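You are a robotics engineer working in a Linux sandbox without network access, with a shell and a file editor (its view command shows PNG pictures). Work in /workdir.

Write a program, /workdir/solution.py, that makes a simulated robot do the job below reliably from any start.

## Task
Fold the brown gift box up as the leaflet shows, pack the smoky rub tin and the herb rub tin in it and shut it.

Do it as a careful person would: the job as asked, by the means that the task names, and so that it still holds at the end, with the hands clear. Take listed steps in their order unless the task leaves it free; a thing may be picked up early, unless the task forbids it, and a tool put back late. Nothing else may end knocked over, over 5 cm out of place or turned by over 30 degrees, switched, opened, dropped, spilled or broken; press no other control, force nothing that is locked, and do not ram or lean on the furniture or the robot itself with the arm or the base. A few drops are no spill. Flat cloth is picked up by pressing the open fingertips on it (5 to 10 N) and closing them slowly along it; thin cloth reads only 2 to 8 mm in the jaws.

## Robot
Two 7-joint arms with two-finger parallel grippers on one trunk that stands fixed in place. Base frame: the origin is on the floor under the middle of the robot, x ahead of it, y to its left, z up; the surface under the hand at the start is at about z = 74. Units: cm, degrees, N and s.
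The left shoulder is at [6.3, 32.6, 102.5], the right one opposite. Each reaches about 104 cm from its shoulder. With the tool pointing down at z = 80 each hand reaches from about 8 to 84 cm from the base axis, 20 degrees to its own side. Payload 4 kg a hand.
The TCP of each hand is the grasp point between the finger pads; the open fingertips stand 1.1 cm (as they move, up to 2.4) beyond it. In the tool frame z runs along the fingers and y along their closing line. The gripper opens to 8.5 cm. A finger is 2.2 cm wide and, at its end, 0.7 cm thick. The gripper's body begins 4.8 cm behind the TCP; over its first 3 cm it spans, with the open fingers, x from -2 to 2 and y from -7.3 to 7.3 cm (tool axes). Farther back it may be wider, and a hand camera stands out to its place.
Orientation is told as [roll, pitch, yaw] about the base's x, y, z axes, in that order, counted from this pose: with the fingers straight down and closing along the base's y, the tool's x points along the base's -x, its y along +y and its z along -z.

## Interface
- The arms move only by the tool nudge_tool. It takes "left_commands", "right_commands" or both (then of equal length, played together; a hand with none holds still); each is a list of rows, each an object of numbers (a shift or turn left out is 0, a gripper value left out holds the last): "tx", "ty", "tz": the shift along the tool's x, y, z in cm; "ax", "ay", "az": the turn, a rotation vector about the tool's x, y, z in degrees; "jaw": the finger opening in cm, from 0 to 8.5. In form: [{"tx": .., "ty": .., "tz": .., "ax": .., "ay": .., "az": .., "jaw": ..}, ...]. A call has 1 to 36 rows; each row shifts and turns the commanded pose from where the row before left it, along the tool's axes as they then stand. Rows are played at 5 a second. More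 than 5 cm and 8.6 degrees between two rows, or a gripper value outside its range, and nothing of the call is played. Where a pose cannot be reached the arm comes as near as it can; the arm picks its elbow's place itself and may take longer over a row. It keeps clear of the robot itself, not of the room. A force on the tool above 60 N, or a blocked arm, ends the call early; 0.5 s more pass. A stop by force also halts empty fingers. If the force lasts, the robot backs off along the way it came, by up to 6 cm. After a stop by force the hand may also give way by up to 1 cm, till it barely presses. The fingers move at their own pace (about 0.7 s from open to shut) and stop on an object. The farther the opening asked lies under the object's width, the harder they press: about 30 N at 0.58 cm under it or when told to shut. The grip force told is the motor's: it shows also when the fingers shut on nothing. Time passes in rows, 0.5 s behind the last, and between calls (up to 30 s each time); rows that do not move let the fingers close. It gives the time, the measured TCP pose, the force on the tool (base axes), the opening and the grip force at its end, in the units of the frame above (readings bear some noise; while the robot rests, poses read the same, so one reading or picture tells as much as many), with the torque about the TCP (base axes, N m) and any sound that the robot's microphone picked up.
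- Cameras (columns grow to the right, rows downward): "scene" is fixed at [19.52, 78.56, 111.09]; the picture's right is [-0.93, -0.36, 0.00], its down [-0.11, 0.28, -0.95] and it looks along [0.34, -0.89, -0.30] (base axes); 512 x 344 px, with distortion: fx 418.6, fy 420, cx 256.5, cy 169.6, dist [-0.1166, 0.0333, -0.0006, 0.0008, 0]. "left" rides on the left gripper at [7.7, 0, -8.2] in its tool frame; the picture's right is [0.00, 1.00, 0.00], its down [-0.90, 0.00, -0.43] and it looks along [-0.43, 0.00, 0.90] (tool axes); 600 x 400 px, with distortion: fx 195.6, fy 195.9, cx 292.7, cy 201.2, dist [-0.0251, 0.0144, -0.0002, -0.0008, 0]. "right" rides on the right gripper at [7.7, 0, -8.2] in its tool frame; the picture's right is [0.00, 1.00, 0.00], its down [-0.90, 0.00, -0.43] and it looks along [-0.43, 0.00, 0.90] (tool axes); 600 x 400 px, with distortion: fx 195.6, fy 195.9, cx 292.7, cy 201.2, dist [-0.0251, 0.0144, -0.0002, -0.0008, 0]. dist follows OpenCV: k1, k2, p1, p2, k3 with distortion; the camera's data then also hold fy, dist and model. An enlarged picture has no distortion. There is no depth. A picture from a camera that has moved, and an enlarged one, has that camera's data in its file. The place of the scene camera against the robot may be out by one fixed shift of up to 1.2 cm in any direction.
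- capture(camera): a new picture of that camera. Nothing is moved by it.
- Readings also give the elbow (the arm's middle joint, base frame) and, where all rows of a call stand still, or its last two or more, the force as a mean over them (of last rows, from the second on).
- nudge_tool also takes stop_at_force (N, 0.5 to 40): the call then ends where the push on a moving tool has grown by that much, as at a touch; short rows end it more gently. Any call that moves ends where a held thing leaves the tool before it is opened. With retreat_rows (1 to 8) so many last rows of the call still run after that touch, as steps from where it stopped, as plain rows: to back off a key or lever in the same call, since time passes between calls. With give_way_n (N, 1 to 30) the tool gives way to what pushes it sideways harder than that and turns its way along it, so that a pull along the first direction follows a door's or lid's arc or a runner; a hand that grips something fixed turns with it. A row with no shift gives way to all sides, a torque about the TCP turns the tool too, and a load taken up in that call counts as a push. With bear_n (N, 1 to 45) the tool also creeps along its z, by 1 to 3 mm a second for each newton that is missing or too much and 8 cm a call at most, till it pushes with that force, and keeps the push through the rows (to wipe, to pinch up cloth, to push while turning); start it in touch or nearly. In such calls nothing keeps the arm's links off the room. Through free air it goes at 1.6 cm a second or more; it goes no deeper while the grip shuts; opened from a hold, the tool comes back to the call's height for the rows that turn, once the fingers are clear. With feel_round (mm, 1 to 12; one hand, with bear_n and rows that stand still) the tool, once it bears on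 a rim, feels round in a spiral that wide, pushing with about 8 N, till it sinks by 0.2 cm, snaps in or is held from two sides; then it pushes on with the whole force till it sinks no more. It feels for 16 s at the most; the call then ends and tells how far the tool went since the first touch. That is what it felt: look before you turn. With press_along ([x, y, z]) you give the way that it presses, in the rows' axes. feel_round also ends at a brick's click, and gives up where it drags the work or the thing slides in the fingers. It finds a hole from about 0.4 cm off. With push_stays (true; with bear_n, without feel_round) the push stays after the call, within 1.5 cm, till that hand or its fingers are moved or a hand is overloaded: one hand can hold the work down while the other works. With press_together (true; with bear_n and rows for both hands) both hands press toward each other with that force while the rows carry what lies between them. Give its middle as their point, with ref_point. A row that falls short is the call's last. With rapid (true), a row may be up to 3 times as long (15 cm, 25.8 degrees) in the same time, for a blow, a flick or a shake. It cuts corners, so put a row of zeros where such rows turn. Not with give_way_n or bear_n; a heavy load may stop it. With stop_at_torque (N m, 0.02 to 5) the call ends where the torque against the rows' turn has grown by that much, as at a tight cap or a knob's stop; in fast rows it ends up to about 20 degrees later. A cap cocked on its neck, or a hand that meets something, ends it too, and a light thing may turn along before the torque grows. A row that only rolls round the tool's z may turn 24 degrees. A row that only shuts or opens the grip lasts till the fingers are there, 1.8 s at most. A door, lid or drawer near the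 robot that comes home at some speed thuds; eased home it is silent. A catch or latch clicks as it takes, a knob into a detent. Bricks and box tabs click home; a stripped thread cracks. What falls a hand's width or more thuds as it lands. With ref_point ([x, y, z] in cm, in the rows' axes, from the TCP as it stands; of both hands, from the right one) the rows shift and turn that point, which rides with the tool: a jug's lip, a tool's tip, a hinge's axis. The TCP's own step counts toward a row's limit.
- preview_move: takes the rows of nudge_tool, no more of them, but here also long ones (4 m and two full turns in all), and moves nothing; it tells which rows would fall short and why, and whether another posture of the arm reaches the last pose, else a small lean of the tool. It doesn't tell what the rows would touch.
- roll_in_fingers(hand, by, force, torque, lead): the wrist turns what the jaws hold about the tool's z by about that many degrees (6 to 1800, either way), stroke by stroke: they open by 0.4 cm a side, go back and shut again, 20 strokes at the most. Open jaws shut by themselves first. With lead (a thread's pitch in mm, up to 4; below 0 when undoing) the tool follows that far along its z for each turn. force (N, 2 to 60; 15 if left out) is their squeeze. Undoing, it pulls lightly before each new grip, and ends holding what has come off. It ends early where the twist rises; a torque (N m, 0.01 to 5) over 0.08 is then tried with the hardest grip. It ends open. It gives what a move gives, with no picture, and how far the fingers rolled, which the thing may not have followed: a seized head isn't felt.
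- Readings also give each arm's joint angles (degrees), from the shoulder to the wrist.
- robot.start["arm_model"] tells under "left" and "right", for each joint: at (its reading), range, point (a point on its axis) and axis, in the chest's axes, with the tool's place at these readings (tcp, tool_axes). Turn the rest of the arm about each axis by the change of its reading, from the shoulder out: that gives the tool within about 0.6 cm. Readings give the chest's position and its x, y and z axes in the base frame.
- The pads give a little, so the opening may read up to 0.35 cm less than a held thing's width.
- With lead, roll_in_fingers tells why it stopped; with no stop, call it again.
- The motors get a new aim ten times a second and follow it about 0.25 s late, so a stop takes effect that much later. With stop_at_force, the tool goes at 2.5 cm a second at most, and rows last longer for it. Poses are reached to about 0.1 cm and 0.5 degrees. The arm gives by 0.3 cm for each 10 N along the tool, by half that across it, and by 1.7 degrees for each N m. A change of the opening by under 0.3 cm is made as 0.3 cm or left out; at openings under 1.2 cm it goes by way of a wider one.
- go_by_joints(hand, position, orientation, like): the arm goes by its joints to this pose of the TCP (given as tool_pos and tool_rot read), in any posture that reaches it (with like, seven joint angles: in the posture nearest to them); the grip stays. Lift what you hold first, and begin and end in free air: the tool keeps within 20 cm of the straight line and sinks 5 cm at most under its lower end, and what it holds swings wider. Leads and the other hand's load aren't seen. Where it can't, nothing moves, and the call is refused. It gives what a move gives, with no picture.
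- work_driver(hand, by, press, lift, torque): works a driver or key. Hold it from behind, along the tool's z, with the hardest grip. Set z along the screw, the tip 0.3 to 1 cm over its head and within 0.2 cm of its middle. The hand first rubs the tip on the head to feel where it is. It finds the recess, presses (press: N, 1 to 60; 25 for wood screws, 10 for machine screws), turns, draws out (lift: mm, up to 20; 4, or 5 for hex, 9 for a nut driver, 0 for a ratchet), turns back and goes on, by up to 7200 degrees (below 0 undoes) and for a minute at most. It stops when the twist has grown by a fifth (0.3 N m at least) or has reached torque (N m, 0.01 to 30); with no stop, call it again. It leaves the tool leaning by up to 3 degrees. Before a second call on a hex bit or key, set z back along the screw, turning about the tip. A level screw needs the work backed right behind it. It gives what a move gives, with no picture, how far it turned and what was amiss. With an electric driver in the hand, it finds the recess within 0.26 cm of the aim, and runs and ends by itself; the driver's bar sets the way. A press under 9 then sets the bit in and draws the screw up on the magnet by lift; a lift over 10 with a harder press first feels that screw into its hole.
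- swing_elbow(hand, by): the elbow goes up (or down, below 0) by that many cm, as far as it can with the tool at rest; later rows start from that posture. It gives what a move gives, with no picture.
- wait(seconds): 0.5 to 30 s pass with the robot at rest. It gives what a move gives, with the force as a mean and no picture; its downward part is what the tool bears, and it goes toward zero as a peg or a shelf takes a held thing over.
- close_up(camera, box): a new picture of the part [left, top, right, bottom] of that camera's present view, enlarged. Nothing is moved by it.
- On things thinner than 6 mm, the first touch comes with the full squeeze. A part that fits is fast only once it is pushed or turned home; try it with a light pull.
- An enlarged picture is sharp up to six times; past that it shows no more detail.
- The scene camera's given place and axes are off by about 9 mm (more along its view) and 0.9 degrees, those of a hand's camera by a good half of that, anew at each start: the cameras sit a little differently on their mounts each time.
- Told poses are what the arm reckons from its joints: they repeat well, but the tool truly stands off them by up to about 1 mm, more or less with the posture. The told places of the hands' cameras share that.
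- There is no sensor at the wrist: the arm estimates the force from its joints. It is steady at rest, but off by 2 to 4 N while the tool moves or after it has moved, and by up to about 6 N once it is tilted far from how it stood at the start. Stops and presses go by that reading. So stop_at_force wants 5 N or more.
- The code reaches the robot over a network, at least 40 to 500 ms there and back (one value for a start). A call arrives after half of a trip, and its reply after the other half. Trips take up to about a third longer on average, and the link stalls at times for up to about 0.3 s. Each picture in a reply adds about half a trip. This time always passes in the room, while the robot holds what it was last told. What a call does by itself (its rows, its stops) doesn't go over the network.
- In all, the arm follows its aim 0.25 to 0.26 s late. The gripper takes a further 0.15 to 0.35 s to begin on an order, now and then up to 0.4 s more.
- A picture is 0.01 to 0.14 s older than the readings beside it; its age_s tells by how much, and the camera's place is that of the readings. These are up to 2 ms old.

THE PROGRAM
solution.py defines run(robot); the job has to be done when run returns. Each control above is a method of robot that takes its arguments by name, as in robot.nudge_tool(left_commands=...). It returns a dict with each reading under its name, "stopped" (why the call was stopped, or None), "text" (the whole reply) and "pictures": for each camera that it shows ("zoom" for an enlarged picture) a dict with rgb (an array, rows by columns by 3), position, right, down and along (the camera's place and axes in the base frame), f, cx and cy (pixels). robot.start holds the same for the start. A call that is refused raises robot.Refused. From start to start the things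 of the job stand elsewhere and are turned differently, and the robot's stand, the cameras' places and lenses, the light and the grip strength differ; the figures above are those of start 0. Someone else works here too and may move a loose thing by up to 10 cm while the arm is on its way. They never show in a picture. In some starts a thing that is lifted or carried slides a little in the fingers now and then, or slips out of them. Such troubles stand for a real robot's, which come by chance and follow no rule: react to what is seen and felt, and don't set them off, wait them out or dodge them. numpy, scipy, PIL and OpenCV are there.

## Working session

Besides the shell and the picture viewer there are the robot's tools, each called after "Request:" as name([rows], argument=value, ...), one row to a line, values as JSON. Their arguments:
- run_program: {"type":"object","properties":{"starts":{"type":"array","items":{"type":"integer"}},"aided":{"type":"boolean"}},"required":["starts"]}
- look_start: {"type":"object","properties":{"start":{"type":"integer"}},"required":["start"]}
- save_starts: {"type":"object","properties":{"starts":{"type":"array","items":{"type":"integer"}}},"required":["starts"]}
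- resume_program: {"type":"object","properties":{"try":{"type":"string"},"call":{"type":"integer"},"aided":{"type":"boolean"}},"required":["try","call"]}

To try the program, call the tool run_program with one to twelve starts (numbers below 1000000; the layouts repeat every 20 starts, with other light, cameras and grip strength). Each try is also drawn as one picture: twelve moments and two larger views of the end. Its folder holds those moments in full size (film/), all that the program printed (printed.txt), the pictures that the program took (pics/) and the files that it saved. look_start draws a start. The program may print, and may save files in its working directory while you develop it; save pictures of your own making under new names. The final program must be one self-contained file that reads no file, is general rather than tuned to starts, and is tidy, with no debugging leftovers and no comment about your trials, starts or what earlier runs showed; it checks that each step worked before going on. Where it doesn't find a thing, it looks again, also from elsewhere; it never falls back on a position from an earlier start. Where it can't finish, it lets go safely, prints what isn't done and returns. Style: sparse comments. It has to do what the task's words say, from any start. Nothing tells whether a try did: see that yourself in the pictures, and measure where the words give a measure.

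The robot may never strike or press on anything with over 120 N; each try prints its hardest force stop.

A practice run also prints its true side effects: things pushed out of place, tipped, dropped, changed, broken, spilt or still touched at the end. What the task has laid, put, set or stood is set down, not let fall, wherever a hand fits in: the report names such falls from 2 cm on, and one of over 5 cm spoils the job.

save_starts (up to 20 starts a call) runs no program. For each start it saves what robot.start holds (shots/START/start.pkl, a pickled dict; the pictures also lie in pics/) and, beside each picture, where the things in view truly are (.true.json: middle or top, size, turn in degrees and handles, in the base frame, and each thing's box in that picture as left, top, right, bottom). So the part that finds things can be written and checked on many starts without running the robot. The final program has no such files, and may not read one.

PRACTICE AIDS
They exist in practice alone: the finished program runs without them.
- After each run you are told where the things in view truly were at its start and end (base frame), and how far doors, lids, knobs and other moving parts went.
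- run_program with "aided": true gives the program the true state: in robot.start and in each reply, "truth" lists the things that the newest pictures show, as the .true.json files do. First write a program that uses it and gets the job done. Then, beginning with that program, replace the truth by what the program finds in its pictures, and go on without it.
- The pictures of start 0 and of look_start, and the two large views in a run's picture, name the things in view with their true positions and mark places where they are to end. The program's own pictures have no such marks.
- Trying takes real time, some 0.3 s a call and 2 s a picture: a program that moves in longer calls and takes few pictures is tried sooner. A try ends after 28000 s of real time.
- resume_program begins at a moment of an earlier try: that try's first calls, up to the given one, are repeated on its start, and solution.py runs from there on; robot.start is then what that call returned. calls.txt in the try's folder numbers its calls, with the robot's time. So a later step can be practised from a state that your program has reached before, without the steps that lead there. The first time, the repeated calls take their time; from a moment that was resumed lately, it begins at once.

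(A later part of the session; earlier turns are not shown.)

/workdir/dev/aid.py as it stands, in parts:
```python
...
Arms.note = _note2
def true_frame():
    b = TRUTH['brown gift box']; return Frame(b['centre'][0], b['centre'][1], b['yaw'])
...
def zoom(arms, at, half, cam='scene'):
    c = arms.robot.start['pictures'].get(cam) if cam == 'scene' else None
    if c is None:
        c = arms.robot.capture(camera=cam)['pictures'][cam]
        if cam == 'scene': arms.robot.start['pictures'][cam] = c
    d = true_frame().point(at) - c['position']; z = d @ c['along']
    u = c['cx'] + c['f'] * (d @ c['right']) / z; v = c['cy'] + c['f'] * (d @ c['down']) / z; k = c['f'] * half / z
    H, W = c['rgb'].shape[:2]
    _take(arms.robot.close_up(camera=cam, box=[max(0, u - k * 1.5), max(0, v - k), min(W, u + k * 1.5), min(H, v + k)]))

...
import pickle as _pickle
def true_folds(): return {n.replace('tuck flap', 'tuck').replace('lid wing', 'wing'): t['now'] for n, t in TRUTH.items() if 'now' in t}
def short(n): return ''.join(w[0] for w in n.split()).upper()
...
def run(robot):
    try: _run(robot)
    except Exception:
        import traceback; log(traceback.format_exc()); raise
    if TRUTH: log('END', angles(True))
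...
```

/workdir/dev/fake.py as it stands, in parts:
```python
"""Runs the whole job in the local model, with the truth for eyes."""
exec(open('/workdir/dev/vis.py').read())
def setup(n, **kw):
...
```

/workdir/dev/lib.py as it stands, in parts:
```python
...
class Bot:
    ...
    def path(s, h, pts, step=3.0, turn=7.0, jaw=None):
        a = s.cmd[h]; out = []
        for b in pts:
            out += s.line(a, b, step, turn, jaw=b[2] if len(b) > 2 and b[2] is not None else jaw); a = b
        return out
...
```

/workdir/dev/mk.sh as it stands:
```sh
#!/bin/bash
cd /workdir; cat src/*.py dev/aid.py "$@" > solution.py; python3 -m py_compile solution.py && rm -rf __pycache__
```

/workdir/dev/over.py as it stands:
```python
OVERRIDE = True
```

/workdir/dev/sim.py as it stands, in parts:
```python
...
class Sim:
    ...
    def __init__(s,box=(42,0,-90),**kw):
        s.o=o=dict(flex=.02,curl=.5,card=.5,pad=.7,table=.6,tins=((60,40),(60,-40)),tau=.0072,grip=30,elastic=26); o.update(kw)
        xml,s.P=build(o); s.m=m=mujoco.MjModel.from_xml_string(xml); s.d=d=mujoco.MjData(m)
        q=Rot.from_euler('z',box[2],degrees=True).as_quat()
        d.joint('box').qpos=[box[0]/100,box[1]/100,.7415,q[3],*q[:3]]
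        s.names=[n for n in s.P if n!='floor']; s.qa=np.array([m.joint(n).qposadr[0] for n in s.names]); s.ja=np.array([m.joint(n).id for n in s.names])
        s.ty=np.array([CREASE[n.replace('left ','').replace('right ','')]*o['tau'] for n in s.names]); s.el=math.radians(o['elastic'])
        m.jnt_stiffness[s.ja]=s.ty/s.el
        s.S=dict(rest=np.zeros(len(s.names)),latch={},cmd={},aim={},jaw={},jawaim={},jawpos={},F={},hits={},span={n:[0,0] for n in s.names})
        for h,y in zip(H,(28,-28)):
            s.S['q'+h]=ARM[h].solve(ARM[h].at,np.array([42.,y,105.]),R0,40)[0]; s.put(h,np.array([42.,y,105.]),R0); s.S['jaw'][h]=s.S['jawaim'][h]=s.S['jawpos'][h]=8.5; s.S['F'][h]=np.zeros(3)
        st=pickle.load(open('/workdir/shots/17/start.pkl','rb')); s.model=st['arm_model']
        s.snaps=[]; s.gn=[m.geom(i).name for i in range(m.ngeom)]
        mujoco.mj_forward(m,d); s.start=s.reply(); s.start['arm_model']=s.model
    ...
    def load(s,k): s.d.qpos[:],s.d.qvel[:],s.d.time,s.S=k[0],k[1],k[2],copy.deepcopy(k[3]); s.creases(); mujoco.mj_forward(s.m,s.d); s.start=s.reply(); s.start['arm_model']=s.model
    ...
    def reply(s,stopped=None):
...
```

Request:
run_program(starts=[117,104,114,115,119,129,112], aided=true)

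```text
start 117: the program crashed; ended at 17 s after 4 calls; force stops 0; side effects: none; picture: runs/035_start117/film.png
truly, at the start (base frame, cm): brown gift box middle [43.9, 5.0, 74.1], turned -88.0 degrees; smoky rub tin middle [46.6, 32.0, 75.2], turned -59.0 degrees; brown gift box inside top [44.3, 5.0, 74.3], turned -88.0 degrees; herb rub tin middle [39.4, -22.8, 75.2], turned -53.0 degrees; brown gift box left inner wall middle [43.3, 22.1, 74.1], turned to -0.0 degrees (shut 90.0, open 0.0); brown gift box right inner wall middle [44.4, -12.2, 74.1], turned to -0.0 degrees (shut 90.0, open 0.0); brown gift box left back ear middle [51.3, 15.4, 74.1], turned to 0.0 degrees (shut 90.0, open 0.0); brown gift box left wall top middle [43.4, 19.2, 74.1], turned to -0.0 degrees (shut 90.0, open 0.0); brown gift box right wall top middle [44.3, -9.2, 74.1], turned to -0.0 degrees (shut 90.0, open 0.0); brown gift box left lid wing middle [59.3, 14.6, 74.1], turned to 0.0 degrees (shut 90.0, open 0.0); brown gift box right back ear middle [51.9, -5.0, 74.1], turned to 0.0 degrees (shut 90.0, open 0.0); brown gift box right outer wall middle [44.2, -6.1, 74.1], turned to -0.0 degrees (shut 90.0, open 0.0); brown gift box left outer wall middle [43.5, 16.1, 74.1], turned to -0.0 degrees (shut 90.0, open 0.0); brown gift box right lid wing middle [59.8, -3.7, 74.1], turned to 0.0 degrees (shut 90.0, open 0.0); brown gift box right front ear middle [36.4, -5.5, 74.1], turned to -0.0 degrees (shut 90.0, open 0.0); brown gift box left front ear middle [35.8, 15.0, 74.1], turned to -0.0 degrees (shut 90.0, open 0.0)
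truly, at the end (base frame, cm): brown gift box middle [43.9, 5.0, 74.1], turned -88.0 degrees; smoky rub tin middle [46.6, 32.0, 75.2], turned -59.0 degrees; brown gift box inside top [44.3, 5.0, 74.3], turned -88.0 degrees; herb rub tin middle [39.4, -22.8, 75.2], turned -53.0 degrees; brown gift box right wall top middle [44.3, -9.2, 74.1], turned to -0.0 degrees (shut 90.0, open 0.0); brown gift box right inner wall middle [44.4, -12.2, 74.1], turned to -0.0 degrees (shut 90.0, open 0.0); brown gift box right outer wall middle [44.2, -6.1, 74.1], turned to -0.0 degrees (shut 90.0, open 0.0); brown gift box left wall top middle [43.4, 19.2, 74.1], turned to -0.0 degrees (shut 90.0, open 0.0); brown gift box left outer wall middle [43.5, 16.1, 74.1], turned to -0.0 degrees (shut 90.0, open 0.0); brown gift box left inner wall middle [43.3, 22.1, 74.1], turned to -0.0 degrees (shut 90.0, open 0.0); brown gift box left back ear middle [51.3, 15.4, 74.1], turned to 0.0 degrees (shut 90.0, open 0.0); brown gift box right back ear middle [51.9, -5.0, 74.1], turned to 0.0 degrees (shut 90.0, open 0.0); brown gift box right front ear middle [36.4, -5.5, 74.1], turned to -0.0 degrees (shut 90.0, open 0.0); brown gift box left front ear middle [35.8, 15.0, 74.1], turned to -0.0 degrees (shut 90.0, open 0.0); brown gift box left lid wing middle [59.3, 14.6, 74.1], turned to 0.0 degrees (shut 90.0, open 0.0); brown gift box back wall middle [51.8, 5.2, 74.1], turned to -0.0 degrees (shut 90.0, open 0.0)
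truly, parts that move: brown gift box left inner wall turns from 90 (shut) to 0 (open) degrees: -0 at the start, -0 to -0 on the way, -0 at the end; brown gift box right inner wall turns from 90 (shut) to 0 (open) degrees: -0 at the start, -0 to -0 on the way, -0 at the end; brown gift box left back ear turns from 90 (shut) to 0 (open) degrees: 0 at the start, 0 to 0 on the way, 0 at the end; brown gift box left wall top turns from 90 (shut) to 0 (open) degrees: -0 at the start, -0 to -0 on the way, -0 at the end; brown gift box right wall top turns from 90 (shut) to 0 (open) degrees: -0 at the start, -0 to -0 on the way, -0 at the end; brown gift box left lid wing turns from 90 (shut) to 0 (open) degrees: 0 at the start, 0 to 0 on the way, 0 at the end; brown gift box right back ear turns from 90 (shut) to 0 (open) degrees: 0 at the start, 0 to 0 on the way, 0 at the end; brown gift box right outer wall turns from 90 (shut) to 0 (open) degrees: -0 at the start, -0 to -0 on the way, -0 at the end
Traceback (most recent call last):
  File "solution.py", line 1597, in run
    try: _run(robot)
         ~~~~^^^^^^^
  File "solution.py", line 1450, in run
    for part in job.steps():
                ~~~~~~~~~^^
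  File "solution.py", line 1419, in steps
    self.survey()
    ~~~~~~~~~~~^^
  File "solution.py", line 1581, in _survey2
    _take(self.arms.robot.start); _survey(self); compare(self, f'survey {len(self.views)}'); log('   errors', *[np.round(e, 2) for e in self.eyes.errors.values()])
                                  ~~~~~~~^^^^^^
  File "solution.py", line 1152, in survey
    views += self.eyes.look_again(target, 1) + self.eyes.look(target)
             ~~~~~~~~~~~~~~~~~~~~^^^^^^^^^^^
  File "solution.py", line 1134, in look_again
    return self.look(target, *((90, 30, 0), (200, 0, 15), (130, 20, 5))[count % 3])
           ~~~~~~~~~^^^^^^^^^^^^^^^^^^^^^^^^^^^^^^^^^^^^^^^^^^^^^^^^^^^^^^^^^^^^^^^
  File "solution.py", line 1131, in look
    return [self.view(hand) for hand in HANDS]
            ~~~~~~~~~^^^^^^
  File "solution.py", line 1549, in _view2
    record('view', key=key([v])[0], hand=hand, spheres=v.spheres, t=reply['t'], truth=dict(TRUTH), error=v.error.copy(), fresh=[t['name'] for t in reply.get('truth', [])])
                                                                    ~~~~~^^^^^
KeyError: 't'

start 104: the program crashed; ended at 16 s after 4 calls; force stops 0; side effects: none; picture: runs/035_start104/film.png
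truly, at the start (base frame, cm): brown gift box middle [45.7, -3.9, 74.1], turned -39.0 degrees; smoky rub tin middle [49.5, 32.0, 75.2], turned -106.0 degrees; brown gift box inside top [46.0, -3.6, 74.3], turned -39.0 degrees; herb rub tin middle [33.4, -27.2, 75.2], turned 70.0 degrees; brown gift box left lid wing middle [48.6, 14.0, 74.1], turned to 0.0 degrees (shut 90.0, open 0.0); brown gift box lid middle [55.7, 8.2, 74.1], turned to -0.0 degrees (shut 90.0, open 0.0); brown gift box tuck flap middle [60.4, 13.8, 74.1], turned to -0.0 degrees (shut 90.0, open 0.0); brown gift box left back ear middle [42.8, 8.6, 74.1], turned to 0.0 degrees (shut 90.0, open 0.0); brown gift box back wall middle [50.8, 2.2, 74.1], turned to -0.0 degrees (shut 90.0, open 0.0); brown gift box right front ear middle [48.7, -16.4, 74.1], turned to -0.0 degrees (shut 90.0, open 0.0); brown gift box right lid wing middle [62.8, 2.4, 74.1], turned to 0.0 degrees (shut 90.0, open 0.0); brown gift box left outer wall middle [37.2, 3.1, 74.1], turned to -0.0 degrees (shut 90.0, open 0.0); brown gift box left wall top middle [34.8, 5.1, 74.1], turned to -0.0 degrees (shut 90.0, open 0.0); brown gift box right wall top middle [56.7, -12.9, 74.1], turned to -0.0 degrees (shut 90.0, open 0.0); brown gift box right inner wall middle [59.0, -14.8, 74.1], turned to -0.0 degrees (shut 90.0, open 0.0); brown gift box right outer wall middle [54.3, -11.0, 74.1], turned to -0.0 degrees (shut 90.0, open 0.0)
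truly, at the end (base frame, cm): brown gift box middle [45.7, -3.9, 74.1], turned -39.0 degrees; smoky rub tin middle [49.5, 32.0, 75.2], turned -106.0 degrees; brown gift box inside top [46.0, -3.6, 74.3], turned -39.0 degrees; herb rub tin middle [33.4, -27.2, 75.2], turned 70.0 degrees; brown gift box left lid wing middle [48.6, 14.0, 74.1], turned to 0.0 degrees (shut 90.0, open 0.0); brown gift box right front ear middle [48.7, -16.4, 74.1], turned to -0.0 degrees (shut 90.0, open 0.0); brown gift box front wall middle [40.7, -10.0, 74.1], turned to 0.0 degrees (shut 90.0, open 0.0); brown gift box left back ear middle [42.8, 8.6, 74.1], turned to 0.0 degrees (shut 90.0, open 0.0); brown gift box right outer wall middle [54.3, -11.0, 74.1], turned to -0.0 degrees (shut 90.0, open 0.0); brown gift box right wall top middle [56.7, -12.9, 74.1], turned to -0.0 degrees (shut 90.0, open 0.0); brown gift box lid middle [55.7, 8.2, 74.1], turned to -0.0 degrees (shut 90.0, open 0.0); brown gift box back wall middle [50.8, 2.2, 74.1], turned to -0.0 degrees (shut 90.0, open 0.0); brown gift box right inner wall middle [59.0, -14.8, 74.1], turned to -0.0 degrees (shut 90.0, open 0.0); brown gift box left outer wall middle [37.2, 3.1, 74.1], turned to -0.0 degrees (shut 90.0, open 0.0); brown gift box left wall top middle [34.8, 5.1, 74.1], turned to -0.0 degrees (shut 90.0, open 0.0); brown gift box left inner wall middle [32.5, 7.0, 74.1], turned to -0.0 degrees (shut 90.0, open 0.0)
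truly, parts that move: brown gift box left lid wing turns from 90 (shut) to 0 (open) degrees: 0 at the start, 0 to 0 on the way, 0 at the end; brown gift box lid turns from 90 (shut) to 0 (open) degrees: -0 at the start, -0 to -0 on the way, -0 at the end; brown gift box tuck flap turns from 90 (shut) to 0 (open) degrees: -0 at the start, -0 to -0 on the way, -0 at the end; brown gift box left back ear turns from 90 (shut) to 0 (open) degrees: 0 at the start, 0 to 0 on the way, 0 at the end; brown gift box back wall turns from 90 (shut) to 0 (open) degrees: -0 at the start, -0 to -0 on the way, -0 at the end; brown gift box right front ear turns from 90 (shut) to 0 (open) degrees: -0 at the start, -0 to -0 on the way, -0 at the end; brown gift box right lid wing turns from 90 (shut) to 0 (open) degrees: 0 at the start, 0 to 0 on the way, 0 at the end; brown gift box left outer wall turns from 90 (shut) to 0 (open) degrees: -0 at the start, -0 to -0 on the way, -0 at the end
Traceback (most recent call last):
  File "solution.py", line 1597, in run
    try: _run(robot)
         ~~~~^^^^^^^
  File "solution.py", line 1450, in run
    for part in job.steps():
                ~~~~~~~~~^^
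  File "solution.py", line 1419, in steps
    self.survey()
    ~~~~~~~~~~~^^
  File "solution.py", line 1581, in _survey2
    _take(self.arms.robot.start); _survey(self); compare(self, f'survey {len(self.views)}'); log('   errors', *[np.round(e, 2) for e in self.eyes.errors.values()])
                                  ~~~~~~~^^^^^^
  File "solution.py", line 1152, in survey
    views += self.eyes.look_again(target, 1) + self.eyes.look(target)
             ~~~~~~~~~~~~~~~~~~~~^^^^^^^^^^^
  File "solution.py", line 1134, in look_again
    return self.look(target, *((90, 30, 0), (200, 0, 15), (130, 20, 5))[count % 3])
           ~~~~~~~~~^^^^^^^^^^^^^^^^^^^^^^^^^^^^^^^^^^^^^^^^^^^^^^^^^^^^^^^^^^^^^^^
  File "solution.py", line 1131, in look
    return [self.view(hand) for hand in HANDS]
            ~~~~~~~~~^^^^^^
  File "solution.py", line 1549, in _view2
    record('view', key=key([v])[0], hand=hand, spheres=v.spheres, t=reply['t'], truth=dict(TRUTH), error=v.error.copy(), fresh=[t['name'] for t in reply.get('truth', [])])
                                                                    ~~~~~^^^^^
KeyError: 't'

start 114: the program crashed; ended at 17 s after 5 calls; force stops 0; side effects: none; picture: runs/035_start114/film.png
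truly, at the start (base frame, cm): brown gift box middle [34.9, 15.3, 74.1], turned -124.0 degrees; smoky rub tin middle [27.2, 30.3, 75.2], turned 44.0 degrees; brown gift box inside top [35.2, 15.1, 74.3], turned -124.0 degrees; herb rub tin middle [38.5, -12.1, 75.2], turned 157.0 degrees; brown gift box right lid wing middle [42.8, -1.1, 74.1], turned to 0.0 degrees (shut 90.0, open 0.0); brown gift box tuck flap middle [54.0, 2.5, 74.1], turned to -0.0 degrees (shut 90.0, open 0.0); brown gift box lid middle [47.9, 6.6, 74.1], turned to -0.0 degrees (shut 90.0, open 0.0); brown gift box right back ear middle [35.6, 2.5, 74.1], turned to 0.0 degrees (shut 90.0, open 0.0); brown gift box back wall middle [41.4, 10.9, 74.1], turned to -0.0 degrees (shut 90.0, open 0.0); brown gift box left lid wing middle [53.0, 14.2, 74.1], turned to 0.0 degrees (shut 90.0, open 0.0); brown gift box right outer wall middle [28.7, 6.1, 74.1], turned to -0.0 degrees (shut 90.0, open 0.0); brown gift box right wall top middle [27.0, 3.5, 74.1], turned to -0.0 degrees (shut 90.0, open 0.0); brown gift box right inner wall middle [25.3, 1.0, 74.1], turned to -0.0 degrees (shut 90.0, open 0.0); brown gift box left back ear middle [47.0, 19.5, 74.1], turned to 0.0 degrees (shut 90.0, open 0.0); gift box leaflet middle [77.2, -2.3, 87.3], turned -83.0 degrees; brown gift box left inner wall middle [44.5, 29.6, 74.1], turned to -0.0 degrees (shut 90.0, open 0.0)
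truly, at the end (base frame, cm): brown gift box middle [34.9, 15.3, 74.1], turned -124.0 degrees; smoky rub tin middle [27.2, 30.3, 75.2], turned 44.0 degrees; brown gift box inside top [35.2, 15.1, 74.3], turned -124.0 degrees; herb rub tin middle [38.5, -12.1, 75.2], turned 157.0 degrees; brown gift box left front ear middle [34.1, 28.1, 74.1], turned to -0.0 degrees (shut 90.0, open 0.0); brown gift box right back ear middle [35.6, 2.5, 74.1], turned to 0.0 degrees (shut 90.0, open 0.0); brown gift box left outer wall middle [41.1, 24.5, 74.1], turned to -0.0 degrees (shut 90.0, open 0.0); brown gift box right lid wing middle [42.8, -1.1, 74.1], turned to 0.0 degrees (shut 90.0, open 0.0); brown gift box left wall top middle [42.8, 27.1, 74.1], turned to -0.0 degrees (shut 90.0, open 0.0); brown gift box front wall middle [28.4, 19.7, 74.1], turned to 0.0 degrees (shut 90.0, open 0.0); brown gift box right wall top middle [27.0, 3.5, 74.1], turned to -0.0 degrees (shut 90.0, open 0.0); brown gift box left inner wall middle [44.5, 29.6, 74.1], turned to -0.0 degrees (shut 90.0, open 0.0); brown gift box right outer wall middle [28.7, 6.1, 74.1], turned to -0.0 degrees (shut 90.0, open 0.0); brown gift box right inner wall middle [25.3, 1.0, 74.1], turned to -0.0 degrees (shut 90.0, open 0.0); brown gift box left back ear middle [47.0, 19.5, 74.1], turned to 0.0 degrees (shut 90.0, open 0.0); brown gift box back wall middle [41.4, 10.9, 74.1], turned to -0.0 degrees (shut 90.0, open 0.0)
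truly, parts that move: brown gift box right lid wing turns from 90 (shut) to 0 (open) degrees: 0 at the start, 0 to 0 on the way, 0 at the end; brown gift box tuck flap turns from 90 (shut) to 0 (open) degrees: -0 at the start, -0 to -0 on the way, -0 at the end; brown gift box lid turns from 90 (shut) to 0 (open) degrees: -0 at the start, -0 to -0 on the way, -0 at the end; brown gift box right back ear turns from 90 (shut) to 0 (open) degrees: 0 at the start, 0 to 0 on the way, 0 at the end; brown gift box back wall turns from 90 (shut) to 0 (open) degrees: -0 at the start, -0 to -0 on the way, -0 at the end; brown gift box left lid wing turns from 90 (shut) to 0 (open) degrees: 0 at the start, 0 to 0 on the way, 0 at the end; brown gift box right outer wall turns from 90 (shut) to 0 (open) degrees: -0 at the start, -0 to -0 on the way, -0 at the end; brown gift box right wall top turns from 90 (shut) to 0 (open) degrees: -0 at the start, -0 to -0 on the way, -0 at the end
Traceback (most recent call last):
  File "solution.py", line 1597, in run
    try: _run(robot)
         ~~~~^^^^^^^
  File "solution.py", line 1450, in run
    for part in job.steps():
                ~~~~~~~~~^^
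  File "solution.py", line 1419, in steps
    self.survey()
    ~~~~~~~~~~~^^
  File "solution.py", line 1581, in _survey2
    _take(self.arms.robot.start); _survey(self); compare(self, f'survey {len(self.views)}'); log('   errors', *[np.round(e, 2) for e in self.eyes.errors.values()])
                                  ~~~~~~~^^^^^^
  File "solution.py", line 1152, in survey
    views += self.eyes.look_again(target, 1) + self.eyes.look(target)
             ~~~~~~~~~~~~~~~~~~~~^^^^^^^^^^^
  File "solution.py", line 1134, in look_again
    return self.look(target, *((90, 30, 0), (200, 0, 15), (130, 20, 5))[count % 3])
           ~~~~~~~~~^^^^^^^^^^^^^^^^^^^^^^^^^^^^^^^^^^^^^^^^^^^^^^^^^^^^^^^^^^^^^^^
  File "solution.py", line 1131, in look
    return [self.view(hand) for hand in HANDS]
            ~~~~~~~~~^^^^^^
  File "solution.py", line 1549, in _view2
    record('view', key=key([v])[0], hand=hand, spheres=v.spheres, t=reply['t'], truth=dict(TRUTH), error=v.error.copy(), fresh=[t['name'] for t in reply.get('truth', [])])
                                                                    ~~~~~^^^^^
KeyError: 't'

start 115: the program crashed; ended at 15 s after 3 calls; force stops 0; side effects: none; picture: runs/035_start115/film.png
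truly, at the start (base frame, cm): brown gift box middle [56.6, 11.6, 74.1], turned -126.0 degrees; smoky rub tin middle [29.2, 16.6, 75.2], turned -115.0 degrees; brown gift box inside top [56.9, 11.4, 74.3], turned -126.0 degrees; herb rub tin middle [72.3, -23.8, 75.2], turned -10.0 degrees; brown gift box right inner wall middle [46.4, -2.2, 74.1], turned to -0.0 degrees (shut 90.0, open 0.0); brown gift box front wall middle [50.2, 16.3, 74.1], turned to 0.0 degrees (shut 90.0, open 0.0); brown gift box left front ear middle [56.4, 24.4, 74.1], turned to -0.0 degrees (shut 90.0, open 0.0); brown gift box right back ear middle [56.7, -1.2, 74.1], turned to 0.0 degrees (shut 90.0, open 0.0); brown gift box right lid wing middle [63.8, -5.1, 74.1], turned to 0.0 degrees (shut 90.0, open 0.0); brown gift box right wall top middle [48.2, 0.2, 74.1], turned to -0.0 degrees (shut 90.0, open 0.0); brown gift box left outer wall middle [63.2, 20.5, 74.1], turned to -0.0 degrees (shut 90.0, open 0.0); brown gift box right outer wall middle [50.0, 2.7, 74.1], turned to -0.0 degrees (shut 90.0, open 0.0); brown gift box right front ear middle [44.3, 8.0, 74.1], turned to -0.0 degrees (shut 90.0, open 0.0); brown gift box left wall top middle [65.0, 23.0, 74.1], turned to -0.0 degrees (shut 90.0, open 0.0); brown gift box left inner wall middle [66.8, 25.4, 74.1], turned to -0.0 degrees (shut 90.0, open 0.0); brown gift box back wall middle [62.9, 6.9, 74.1], turned to -0.0 degrees (shut 90.0, open 0.0)
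truly, at the end (base frame, cm): brown gift box middle [56.6, 11.6, 74.1], turned -126.0 degrees; smoky rub tin middle [29.2, 16.6, 75.2], turned -115.0 degrees; brown gift box inside top [56.9, 11.4, 74.3], turned -126.0 degrees; herb rub tin middle [72.3, -23.8, 75.2], turned -10.0 degrees; brown gift box left front ear middle [56.4, 24.4, 74.1], turned to -0.0 degrees (shut 90.0, open 0.0); brown gift box right back ear middle [56.7, -1.2, 74.1], turned to 0.0 degrees (shut 90.0, open 0.0); brown gift box front wall middle [50.2, 16.3, 74.1], turned to 0.0 degrees (shut 90.0, open 0.0); brown gift box right wall top middle [48.2, 0.2, 74.1], turned to -0.0 degrees (shut 90.0, open 0.0); brown gift box left outer wall middle [63.2, 20.5, 74.1], turned to -0.0 degrees (shut 90.0, open 0.0); brown gift box right outer wall middle [50.0, 2.7, 74.1], turned to -0.0 degrees (shut 90.0, open 0.0); brown gift box right inner wall middle [46.4, -2.2, 74.1], turned to -0.0 degrees (shut 90.0, open 0.0); brown gift box right lid wing middle [63.8, -5.1, 74.1], turned to 0.0 degrees (shut 90.0, open 0.0); brown gift box left wall top middle [65.0, 23.0, 74.1], turned to -0.0 degrees (shut 90.0, open 0.0); brown gift box left inner wall middle [66.8, 25.4, 74.1], turned to -0.0 degrees (shut 90.0, open 0.0); brown gift box back wall middle [62.9, 6.9, 74.1], turned to -0.0 degrees (shut 90.0, open 0.0); brown gift box left back ear middle [68.9, 15.2, 74.1], turned to 0.0 degrees (shut 90.0, open 0.0)
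truly, parts that move: brown gift box right inner wall turns from 90 (shut) to 0 (open) degrees: -0 at the start, -0 to -0 on the way, -0 at the end; brown gift box front wall turns from 90 (shut) to 0 (open) degrees: 0 at the start, 0 to 0 on the way, 0 at the end; brown gift box left front ear turns from 90 (shut) to 0 (open) degrees: -0 at the start, -0 to -0 on the way, -0 at the end; brown gift box right back ear turns from 90 (shut) to 0 (open) degrees: 0 at the start, 0 to 0 on the way, 0 at the end; brown gift box right lid wing turns from 90 (shut) to 0 (open) degrees: 0 at the start, 0 to 0 on the way, 0 at the end; brown gift box right wall top turns from 90 (shut) to 0 (open) degrees: -0 at the start, -0 to -0 on the way, -0 at the end; brown gift box left outer wall turns from 90 (shut) to 0 (open) degrees: -0 at the start, -0 to -0 on the way, -0 at the end; brown gift box right outer wall turns from 90 (shut) to 0 (open) degrees: -0 at the start, -0 to -0 on the way, -0 at the end
Traceback (most recent call last):
  File "solution.py", line 1597, in run
    try: _run(robot)
         ~~~~^^^^^^^
  File "solution.py", line 1450, in run
    for part in job.steps():
                ~~~~~~~~~^^
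  File "solution.py", line 1419, in steps
    self.survey()
    ~~~~~~~~~~~^^
  File "solution.py", line 1581, in _survey2
    _take(self.arms.robot.start); _survey(self); compare(self, f'survey {len(self.views)}'); log('   errors', *[np.round(e, 2) for e in self.eyes.errors.values()])
                                  ~~~~~~~^^^^^^
  File "solution.py", line 1152, in survey
    views += self.eyes.look_again(target, 1) + self.eyes.look(target)
             ~~~~~~~~~~~~~~~~~~~~^^^^^^^^^^^
  File "solution.py", line 1134, in look_again
    return self.look(target, *((90, 30, 0), (200, 0, 15), (130, 20, 5))[count % 3])
           ~~~~~~~~~^^^^^^^^^^^^^^^^^^^^^^^^^^^^^^^^^^^^^^^^^^^^^^^^^^^^^^^^^^^^^^^
  File "solution.py", line 1131, in look
    return [self.view(hand) for hand in HANDS]
            ~~~~~~~~~^^^^^^
  File "solution.py", line 1549, in _view2
    record('view', key=key([v])[0], hand=hand, spheres=v.spheres, t=reply['t'], truth=dict(TRUTH), error=v.error.copy(), fresh=[t['name'] for t in reply.get('truth', [])])
                                                                    ~~~~~^^^^^
KeyError: 't'

start 119: the program crashed; ended at 25 s after 5 calls; force stops 0; side effects: none; picture: runs/035_start119/film.png
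truly, at the start (base frame, cm): brown gift box middle [40.8, -17.5, 74.1], turned -56.0 degrees; smoky rub tin middle [29.0, 22.1, 75.2], turned -92.0 degrees; brown gift box inside top [41.1, -17.3, 74.3], turned -56.0 degrees; herb rub tin middle [28.7, -41.3, 75.2], turned 79.0 degrees; brown gift box left back ear middle [41.6, -4.7, 74.1], turned to 0.0 degrees (shut 90.0, open 0.0); brown gift box left wall top middle [32.9, -5.7, 74.1], turned to -0.0 degrees (shut 90.0, open 0.0); brown gift box left inner wall middle [31.3, -3.2, 74.1], turned to -0.0 degrees (shut 90.0, open 0.0); brown gift box left outer wall middle [34.6, -8.3, 74.1], turned to -0.0 degrees (shut 90.0, open 0.0); brown gift box right inner wall middle [50.4, -31.8, 74.1], turned to -0.0 degrees (shut 90.0, open 0.0); brown gift box left lid wing middle [48.7, -1.1, 74.1], turned to 0.0 degrees (shut 90.0, open 0.0); brown gift box right wall top middle [48.7, -29.3, 74.1], turned to -0.0 degrees (shut 90.0, open 0.0); brown gift box right front ear middle [40.0, -30.3, 74.1], turned to -0.0 degrees (shut 90.0, open 0.0); brown gift box left front ear middle [28.7, -13.3, 74.1], turned to -0.0 degrees (shut 90.0, open 0.0); brown gift box right outer wall middle [47.0, -26.7, 74.1], turned to -0.0 degrees (shut 90.0, open 0.0); brown gift box back wall middle [47.4, -13.1, 74.1], turned to -0.0 degrees (shut 90.0, open 0.0); brown gift box lid middle [53.8, -8.8, 74.1], turned to -0.0 degrees (shut 90.0, open 0.0)
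truly, at the end (base frame, cm): brown gift box middle [40.8, -17.5, 74.1], turned -56.0 degrees; smoky rub tin middle [29.0, 22.1, 75.2], turned -92.0 degrees; brown gift box inside top [41.1, -17.3, 74.3], turned -56.0 degrees; herb rub tin middle [28.7, -41.3, 75.2], turned 79.0 degrees; brown gift box right front ear middle [40.0, -30.3, 74.1], turned to -0.0 degrees (shut 90.0, open 0.0); brown gift box left back ear middle [41.6, -4.7, 74.1], turned to 0.0 degrees (shut 90.0, open 0.0); brown gift box right outer wall middle [47.0, -26.7, 74.1], turned to -0.0 degrees (shut 90.0, open 0.0); brown gift box right wall top middle [48.7, -29.3, 74.1], turned to -0.0 degrees (shut 90.0, open 0.0); brown gift box left lid wing middle [48.7, -1.1, 74.1], turned to 0.0 degrees (shut 90.0, open 0.0); brown gift box right inner wall middle [50.4, -31.8, 74.1], turned to -0.0 degrees (shut 90.0, open 0.0); brown gift box front wall middle [34.3, -21.9, 74.1], turned to 0.0 degrees (shut 90.0, open 0.0); brown gift box left wall top middle [32.9, -5.7, 74.1], turned to -0.0 degrees (shut 90.0, open 0.0); brown gift box left outer wall middle [34.6, -8.3, 74.1], turned to -0.0 degrees (shut 90.0, open 0.0); brown gift box left inner wall middle [31.3, -3.2, 74.1], turned to -0.0 degrees (shut 90.0, open 0.0); brown gift box right back ear middle [52.9, -21.7, 74.1], turned to 0.0 degrees (shut 90.0, open 0.0); brown gift box back wall middle [47.4, -13.1, 74.1], turned to -0.0 degrees (shut 90.0, open 0.0)
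truly, parts that move: brown gift box left back ear turns from 90 (shut) to 0 (open) degrees: 0 at the start, 0 to 0 on the way, 0 at the end; brown gift box left wall top turns from 90 (shut) to 0 (open) degrees: -0 at the start, -0 to -0 on the way, -0 at the end; brown gift box left inner wall turns from 90 (shut) to 0 (open) degrees: -0 at the start, -0 to -0 on the way, -0 at the end; brown gift box left outer wall turns from 90 (shut) to 0 (open) degrees: -0 at the start, -0 to -0 on the way, -0 at the end; brown gift box right inner wall turns from 90 (shut) to 0 (open) degrees: -0 at the start, -0 to -0 on the way, -0 at the end; brown gift box left lid wing turns from 90 (shut) to 0 (open) degrees: 0 at the start, 0 to 0 on the way, 0 at the end; brown gift box right wall top turns from 90 (shut) to 0 (open) degrees: -0 at the start, -0 to -0 on the way, -0 at the end; brown gift box right front ear turns from 90 (shut) to 0 (open) degrees: -0 at the start, -0 to -0 on the way, -0 at the end
Traceback (most recent call last):
  File "solution.py", line 1597, in run
    try: _run(robot)
         ~~~~^^^^^^^
  File "solution.py", line 1450, in run
    for part in job.steps():
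                ~~~~~~~~~^^
  File "solution.py", line 1419, in steps
    self.survey()
    ~~~~~~~~~~~^^
  File "solution.py", line 1581, in _survey2
    _take(self.arms.robot.start); _survey(self); compare(self, f'survey {len(self.views)}'); log('   errors', *[np.round(e, 2) for e in self.eyes.errors.values()])
                                  ~~~~~~~^^^^^^
  File "solution.py", line 1152, in survey
    views += self.eyes.look_again(target, 1) + self.eyes.look(target)
             ~~~~~~~~~~~~~~~~~~~~^^^^^^^^^^^
  File "solution.py", line 1134, in look_again
    return self.look(target, *((90, 30, 0), (200, 0, 15), (130, 20, 5))[count % 3])
           ~~~~~~~~~^^^^^^^^^^^^^^^^^^^^^^^^^^^^^^^^^^^^^^^^^^^^^^^^^^^^^^^^^^^^^^^
  File "solution.py", line 1131, in look
    return [self.view(hand) for hand in HANDS]
            ~~~~~~~~~^^^^^^
  File "solution.py", line 1549, in _view2
    record('view', key=key([v])[0], hand=hand, spheres=v.spheres, t=reply['t'], truth=dict(TRUTH), error=v.error.copy(), fresh=[t['name'] for t in reply.get('truth', [])])
                                                                    ~~~~~^^^^^
KeyError: 't'

start 129: the program crashed; ended at 17 s after 4 calls; force stops 0; side effects: none; picture: runs/035_start129/film.png
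truly, at the start (base frame, cm): brown gift box middle [43.1, -1.9, 74.1], turned 179.0 degrees; smoky rub tin middle [55.9, 13.4, 75.2], turned 132.0 degrees; brown gift box inside top [43.1, -2.3, 74.3], turned 179.0 degrees; herb rub tin middle [40.1, -45.0, 75.2], turned -117.0 degrees; brown gift box tuck flap middle [42.6, -24.9, 74.1], turned to -0.0 degrees (shut 90.0, open 0.0); brown gift box front wall middle [43.2, 6.0, 74.1], turned to 0.0 degrees (shut 90.0, open 0.0); brown gift box left front ear middle [53.5, 5.7, 74.1], turned to -0.0 degrees (shut 90.0, open 0.0); brown gift box left lid wing middle [52.0, -17.7, 74.1], turned to 0.0 degrees (shut 90.0, open 0.0); brown gift box right front ear middle [33.0, 6.1, 74.1], turned to -0.0 degrees (shut 90.0, open 0.0); brown gift box left outer wall middle [54.2, -2.1, 74.1], turned to -0.0 degrees (shut 90.0, open 0.0); brown gift box lid middle [42.8, -17.5, 74.1], turned to -0.0 degrees (shut 90.0, open 0.0); brown gift box left wall top middle [57.3, -2.1, 74.1], turned to -0.0 degrees (shut 90.0, open 0.0); brown gift box right outer wall middle [32.0, -1.6, 74.1], turned to -0.0 degrees (shut 90.0, open 0.0); brown gift box back wall middle [42.9, -9.8, 74.1], turned to -0.0 degrees (shut 90.0, open 0.0); brown gift box left inner wall middle [60.3, -2.2, 74.1], turned to -0.0 degrees (shut 90.0, open 0.0); brown gift box right wall top middle [28.9, -1.6, 74.1], turned to -0.0 degrees (shut 90.0, open 0.0)
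truly, at the end (base frame, cm): brown gift box middle [43.1, -1.9, 74.1], turned 179.0 degrees; smoky rub tin middle [55.9, 13.4, 75.2], turned 132.0 degrees; brown gift box inside top [43.1, -2.3, 74.3], turned 179.0 degrees; herb rub tin middle [40.1, -45.0, 75.2], turned -117.0 degrees; brown gift box front wall middle [43.2, 6.0, 74.1], turned to 0.0 degrees (shut 90.0, open 0.0); brown gift box lid middle [42.8, -17.5, 74.1], turned to -0.0 degrees (shut 90.0, open 0.0); brown gift box tuck flap middle [42.6, -24.9, 74.1], turned to -0.0 degrees (shut 90.0, open 0.0); brown gift box right lid wing middle [33.6, -17.4, 74.1], turned to 0.0 degrees (shut 90.0, open 0.0); brown gift box right front ear middle [33.0, 6.1, 74.1], turned to -0.0 degrees (shut 90.0, open 0.0); brown gift box back wall middle [42.9, -9.8, 74.1], turned to -0.0 degrees (shut 90.0, open 0.0); brown gift box right outer wall middle [32.0, -1.6, 74.1], turned to -0.0 degrees (shut 90.0, open 0.0); brown gift box left lid wing middle [52.0, -17.7, 74.1], turned to 0.0 degrees (shut 90.0, open 0.0); brown gift box right back ear middle [32.7, -9.4, 74.1], turned to 0.0 degrees (shut 90.0, open 0.0); brown gift box right wall top middle [28.9, -1.6, 74.1], turned to -0.0 degrees (shut 90.0, open 0.0); brown gift box left front ear middle [53.5, 5.7, 74.1], turned to -0.0 degrees (shut 90.0, open 0.0); brown gift box right inner wall middle [25.9, -1.5, 74.1], turned to -0.0 degrees (shut 90.0, open 0.0)
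truly, parts that move: brown gift box tuck flap turns from 90 (shut) to 0 (open) degrees: -0 at the start, -0 to -0 on the way, -0 at the end; brown gift box front wall turns from 90 (shut) to 0 (open) degrees: 0 at the start, 0 to 0 on the way, 0 at the end; brown gift box left front ear turns from 90 (shut) to 0 (open) degrees: -0 at the start, -0 to -0 on the way, -0 at the end; brown gift box left lid wing turns from 90 (shut) to 0 (open) degrees: 0 at the start, 0 to 0 on the way, 0 at the end; brown gift box right front ear turns from 90 (shut) to 0 (open) degrees: -0 at the start, -0 to -0 on the way, -0 at the end; brown gift box left outer wall turns from 90 (shut) to 0 (open) degrees: -0 at the start, -0 to -0 on the way, -0 at the end; brown gift box lid turns from 90 (shut) to 0 (open) degrees: -0 at the start, -0 to -0 on the way, -0 at the end; brown gift box left wall top turns from 90 (shut) to 0 (open) degrees: -0 at the start, -0 to -0 on the way, -0 at the end
Traceback (most recent call last):
  File "solution.py", line 1597, in run
    try: _run(robot)
         ~~~~^^^^^^^
  File "solution.py", line 1450, in run
    for part in job.steps():
                ~~~~~~~~~^^
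  File "solution.py", line 1419, in steps
    self.survey()
    ~~~~~~~~~~~^^
  File "solution.py", line 1581, in _survey2
    _take(self.arms.robot.start); _survey(self); compare(self, f'survey {len(self.views)}'); log('   errors', *[np.round(e, 2) for e in self.eyes.errors.values()])
                                  ~~~~~~~^^^^^^
  File "solution.py", line 1152, in survey
    views += self.eyes.look_again(target, 1) + self.eyes.look(target)
             ~~~~~~~~~~~~~~~~~~~~^^^^^^^^^^^
  File "solution.py", line 1134, in look_again
    return self.look(target, *((90, 30, 0), (200, 0, 15), (130, 20, 5))[count % 3])
           ~~~~~~~~~^^^^^^^^^^^^^^^^^^^^^^^^^^^^^^^^^^^^^^^^^^^^^^^^^^^^^^^^^^^^^^^
  File "solution.py", line 1131, in look
    return [self.view(hand) for hand in HANDS]
            ~~~~~~~~~^^^^^^
  File "solution.py", line 1549, in _view2
    record('view', key=key([v])[0], hand=hand, spheres=v.spheres, t=reply['t'], truth=dict(TRUTH), error=v.error.copy(), fresh=[t['name'] for t in reply.get('truth', [])])
                                                                    ~~~~~^^^^^
KeyError: 't'

start 112: the program crashed; ended at 16 s after 3 calls; force stops 0; side effects: none; picture: runs/035_start112/film.png
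truly, at the start (base frame, cm): brown gift box middle [49.8, 5.0, 74.1], turned -15.0 degrees; smoky rub tin middle [44.5, 33.3, 75.2], turned -65.0 degrees; brown gift box inside top [49.9, 5.4, 74.3], turned -15.0 degrees; herb rub tin middle [43.2, -19.2, 75.2], turned 67.0 degrees; brown gift box tuck flap middle [55.6, 27.3, 74.1], turned to -0.0 degrees (shut 90.0, open 0.0); brown gift box lid middle [53.7, 20.2, 74.1], turned to -0.0 degrees (shut 90.0, open 0.0); brown gift box left lid wing middle [44.8, 22.5, 74.1], turned to 0.0 degrees (shut 90.0, open 0.0); brown gift box right lid wing middle [62.6, 17.9, 74.1], turned to 0.0 degrees (shut 90.0, open 0.0); brown gift box back wall middle [51.8, 12.7, 74.1], turned to -0.0 degrees (shut 90.0, open 0.0); brown gift box left back ear middle [41.8, 15.1, 74.1], turned to 0.0 degrees (shut 90.0, open 0.0); brown gift box right front ear middle [57.7, -5.1, 74.1], turned to -0.0 degrees (shut 90.0, open 0.0); brown gift box front wall middle [47.8, -2.6, 74.1], turned to 0.0 degrees (shut 90.0, open 0.0); brown gift box right back ear middle [61.6, 10.0, 74.1], turned to 0.0 degrees (shut 90.0, open 0.0); brown gift box right outer wall middle [60.5, 2.2, 74.1], turned to -0.0 degrees (shut 90.0, open 0.0); brown gift box left front ear middle [37.9, 0.1, 74.1], turned to -0.0 degrees (shut 90.0, open 0.0); brown gift box right wall top middle [63.5, 1.5, 74.1], turned to -0.0 degrees (shut 90.0, open 0.0)
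truly, at the end (base frame, cm): brown gift box middle [49.8, 5.0, 74.1], turned -15.0 degrees; smoky rub tin middle [44.5, 33.3, 75.2], turned -65.0 degrees; brown gift box inside top [49.9, 5.4, 74.3], turned -15.0 degrees; herb rub tin middle [43.2, -19.2, 75.2], turned 67.0 degrees; brown gift box front wall middle [47.8, -2.6, 74.1], turned to 0.0 degrees (shut 90.0, open 0.0); brown gift box left lid wing middle [44.8, 22.5, 74.1], turned to 0.0 degrees (shut 90.0, open 0.0); brown gift box lid middle [53.7, 20.2, 74.1], turned to -0.0 degrees (shut 90.0, open 0.0); brown gift box tuck flap middle [55.6, 27.3, 74.1], turned to -0.0 degrees (shut 90.0, open 0.0); brown gift box right front ear middle [57.7, -5.1, 74.1], turned to -0.0 degrees (shut 90.0, open 0.0); brown gift box left front ear middle [37.9, 0.1, 74.1], turned to -0.0 degrees (shut 90.0, open 0.0); brown gift box left back ear middle [41.8, 15.1, 74.1], turned to 0.0 degrees (shut 90.0, open 0.0); brown gift box back wall middle [51.8, 12.7, 74.1], turned to -0.0 degrees (shut 90.0, open 0.0); brown gift box right outer wall middle [60.5, 2.2, 74.1], turned to -0.0 degrees (shut 90.0, open 0.0); brown gift box left outer wall middle [39.0, 7.8, 74.1], turned to -0.0 degrees (shut 90.0, open 0.0); brown gift box right lid wing middle [62.6, 17.9, 74.1], turned to 0.0 degrees (shut 90.0, open 0.0); brown gift box right wall top middle [63.5, 1.5, 74.1], turned to -0.0 degrees (shut 90.0, open 0.0)
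truly, parts that move: brown gift box tuck flap turns from 90 (shut) to 0 (open) degrees: -0 at the start, -0 to -0 on the way, -0 at the end; brown gift box lid turns from 90 (shut) to 0 (open) degrees: -0 at the start, -0 to -0 on the way, -0 at the end; brown gift box left lid wing turns from 90 (shut) to 0 (open) degrees: 0 at the start, 0 to 0 on the way, 0 at the end; brown gift box right lid wing turns from 90 (shut) to 0 (open) degrees: 0 at the start, 0 to 0 on the way, 0 at the end; brown gift box back wall turns from 90 (shut) to 0 (open) degrees: -0 at the start, -0 to -0 on the way, -0 at the end; brown gift box left back ear turns from 90 (shut) to 0 (open) degrees: 0 at the start, 0 to 0 on the way, 0 at the end; brown gift box right front ear turns from 90 (shut) to 0 (open) degrees: -0 at the start, -0 to -0 on the way, -0 at the end; brown gift box front wall turns from 90 (shut) to 0 (open) degrees: 0 at the start, 0 to 0 on the way, 0 at the end
Traceback (most recent call last):
  File "solution.py", line 1597, in run
    try: _run(robot)
         ~~~~^^^^^^^
  File "solution.py", line 1450, in run
    for part in job.steps():
                ~~~~~~~~~^^
  File "solution.py", line 1419, in steps
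    self.survey()
    ~~~~~~~~~~~^^
  File "solution.py", line 1581, in _survey2
    _take(self.arms.robot.start); _survey(self); compare(self, f'survey {len(self.views)}'); log('   errors', *[np.round(e, 2) for e in self.eyes.errors.values()])
                                  ~~~~~~~^^^^^^
  File "solution.py", line 1152, in survey
    views += self.eyes.look_again(target, 1) + self.eyes.look(target)
             ~~~~~~~~~~~~~~~~~~~~^^^^^^^^^^^
  File "solution.py", line 1134, in look_again
    return self.look(target, *((90, 30, 0), (200, 0, 15), (130, 20, 5))[count % 3])
           ~~~~~~~~~^^^^^^^^^^^^^^^^^^^^^^^^^^^^^^^^^^^^^^^^^^^^^^^^^^^^^^^^^^^^^^^
  File "solution.py", line 1131, in look
    return [self.view(hand) for hand in HANDS]
            ~~~~~~~~~^^^^^^
  File "solution.py", line 1549, in _view2
    record('view', key=key([v])[0], hand=hand, spheres=v.spheres, t=reply['t'], truth=dict(TRUTH), error=v.error.copy(), fresh=[t['name'] for t in reply.get('truth', [])])
                                                                    ~~~~~^^^^^
KeyError: 't'
```

```bash
cd /workdir; sed -i "s/t=reply\['t'\], truth=dict(TRUTH)/t=self.arms.reading['t'], truth=dict(TRUTH)/; s/import traceback; log(traceback.format_exc()); raise/import traceback; log(traceback.format_exc())/" dev/aid.py; dev/mk.sh dev/over.py
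cat > dev/smoke.py <<'E'
"""solution.py against the local model, with one start's pictures: only to catch errors in the code."""
import sys,os,pickle,runpy,numpy as np; sys.path.insert(0,'/workdir/dev'); os.makedirs('/workdir/tmp/smoke',exist_ok=True); os.chdir('/workdir/tmp/smoke')
for f in os.listdir('.'): os.remove(f)
from sim import Sim
st=pickle.load(open('/workdir/shots/17/start.pkl','rb'))
class R(Sim):
    def capture(s,camera): return {'pictures':st['pictures'],'text':'','truth':s.reply()['truth']}
r=R(box=(43.9,5,272),tins=((46.6,32),(39.4,-22.8))); r.start['pictures']=st['pictures']
G={}; exec(compile(open('/workdir/solution.py').read(),'solution.py','exec'),G)
G['View'].sees=lambda s,p:np.ones(len(p),bool) if len(p)>1 else [False]
if 'tin_at' in G:
    f=G['_find']; G['_find']=lambda v,n,*a:(f(v,n,*a),G['tin_at'](n)+(0,0,1.2))[1]
    l=G['_locate']; G['_locate']=lambda v,b,be,ex:(G['true_frame'](),G['true_folds'](),1) if not np.allclose(b[:2],(44,5),atol=1) else l(v,b,be,ex)
G['run'](r)
E
timeout 550 python3 dev/smoke.py; grep -E "^==|END|Error|PRINT|File" tmp/smoke/log.txt | cut -c1-150 | head -30; head -3 runs/035_start119/log.txt; cat runs/035_start119/calls.txt | cut -c1-200; ls runs/035_start119/pics
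```

```text
== survey 6 18s err -0.19 0.18 -0.4 
== look q0.67 0cpu 40s err -0.19 0.18 -0.4 
== look q0.67 0cpu 63s err -0.20 0.18 -0.4 
== look q1.00 0cpu 114s err 0.00 0.00 0.0 
== look q1.00 0cpu 168s err 0.00 0.00 0.0 
== look q1.00 0cpu 194s err 0.00 0.00 0.0 
== look q1.00 0cpu 242s err 0.00 0.00 0.0 
== look q1.00 0cpu 295s err 0.00 0.00 0.0 
== look q1.00 0cpu 351s err 0.00 0.00 0.0 
== look q1.00 0cpu 406s err 0.00 0.00 0.0 
== look q1.00 0cpu 433s err 0.00 0.00 0.0 
== look q1.00 0cpu 459s err 0.00 0.00 0.0 
== look q1.00 0cpu 493s err 0.00 0.00 0.0 
== look q1.00 0cpu 522s err 0.00 0.00 0.0 
== look q1.00 0cpu 550s err 0.00 0.00 0.0 
== look q1.00 0cpu 582s err 0.00 0.00 0.0 
== look q1.00 0cpu 615s err 0.00 0.00 0.0 
END FW=83 BW=91 L=92 TF=87 ROW=89 RWT=91 RIW=88 RFE=90 RBE=90 RLW=90 LOW=89 LWT=91 LIW=88 LFE=90 LBE=90 LLW=90 box(45.9,-20.5,0.0) -48 t0
Traceback (most recent call last):
  File "solution.py", line 1597, in run
    try: _run(robot)
1 10.5 s go_by_joints
2 11.5 s nudge_tool
3 23.9 s go_by_joints
4 24.9 s nudge_tool
5 25.0 s capture
000_left.json
000_left.png
000_right.json
000_right.png
000_scene.json
000_scene.png
007_left.json
007_left.png
```

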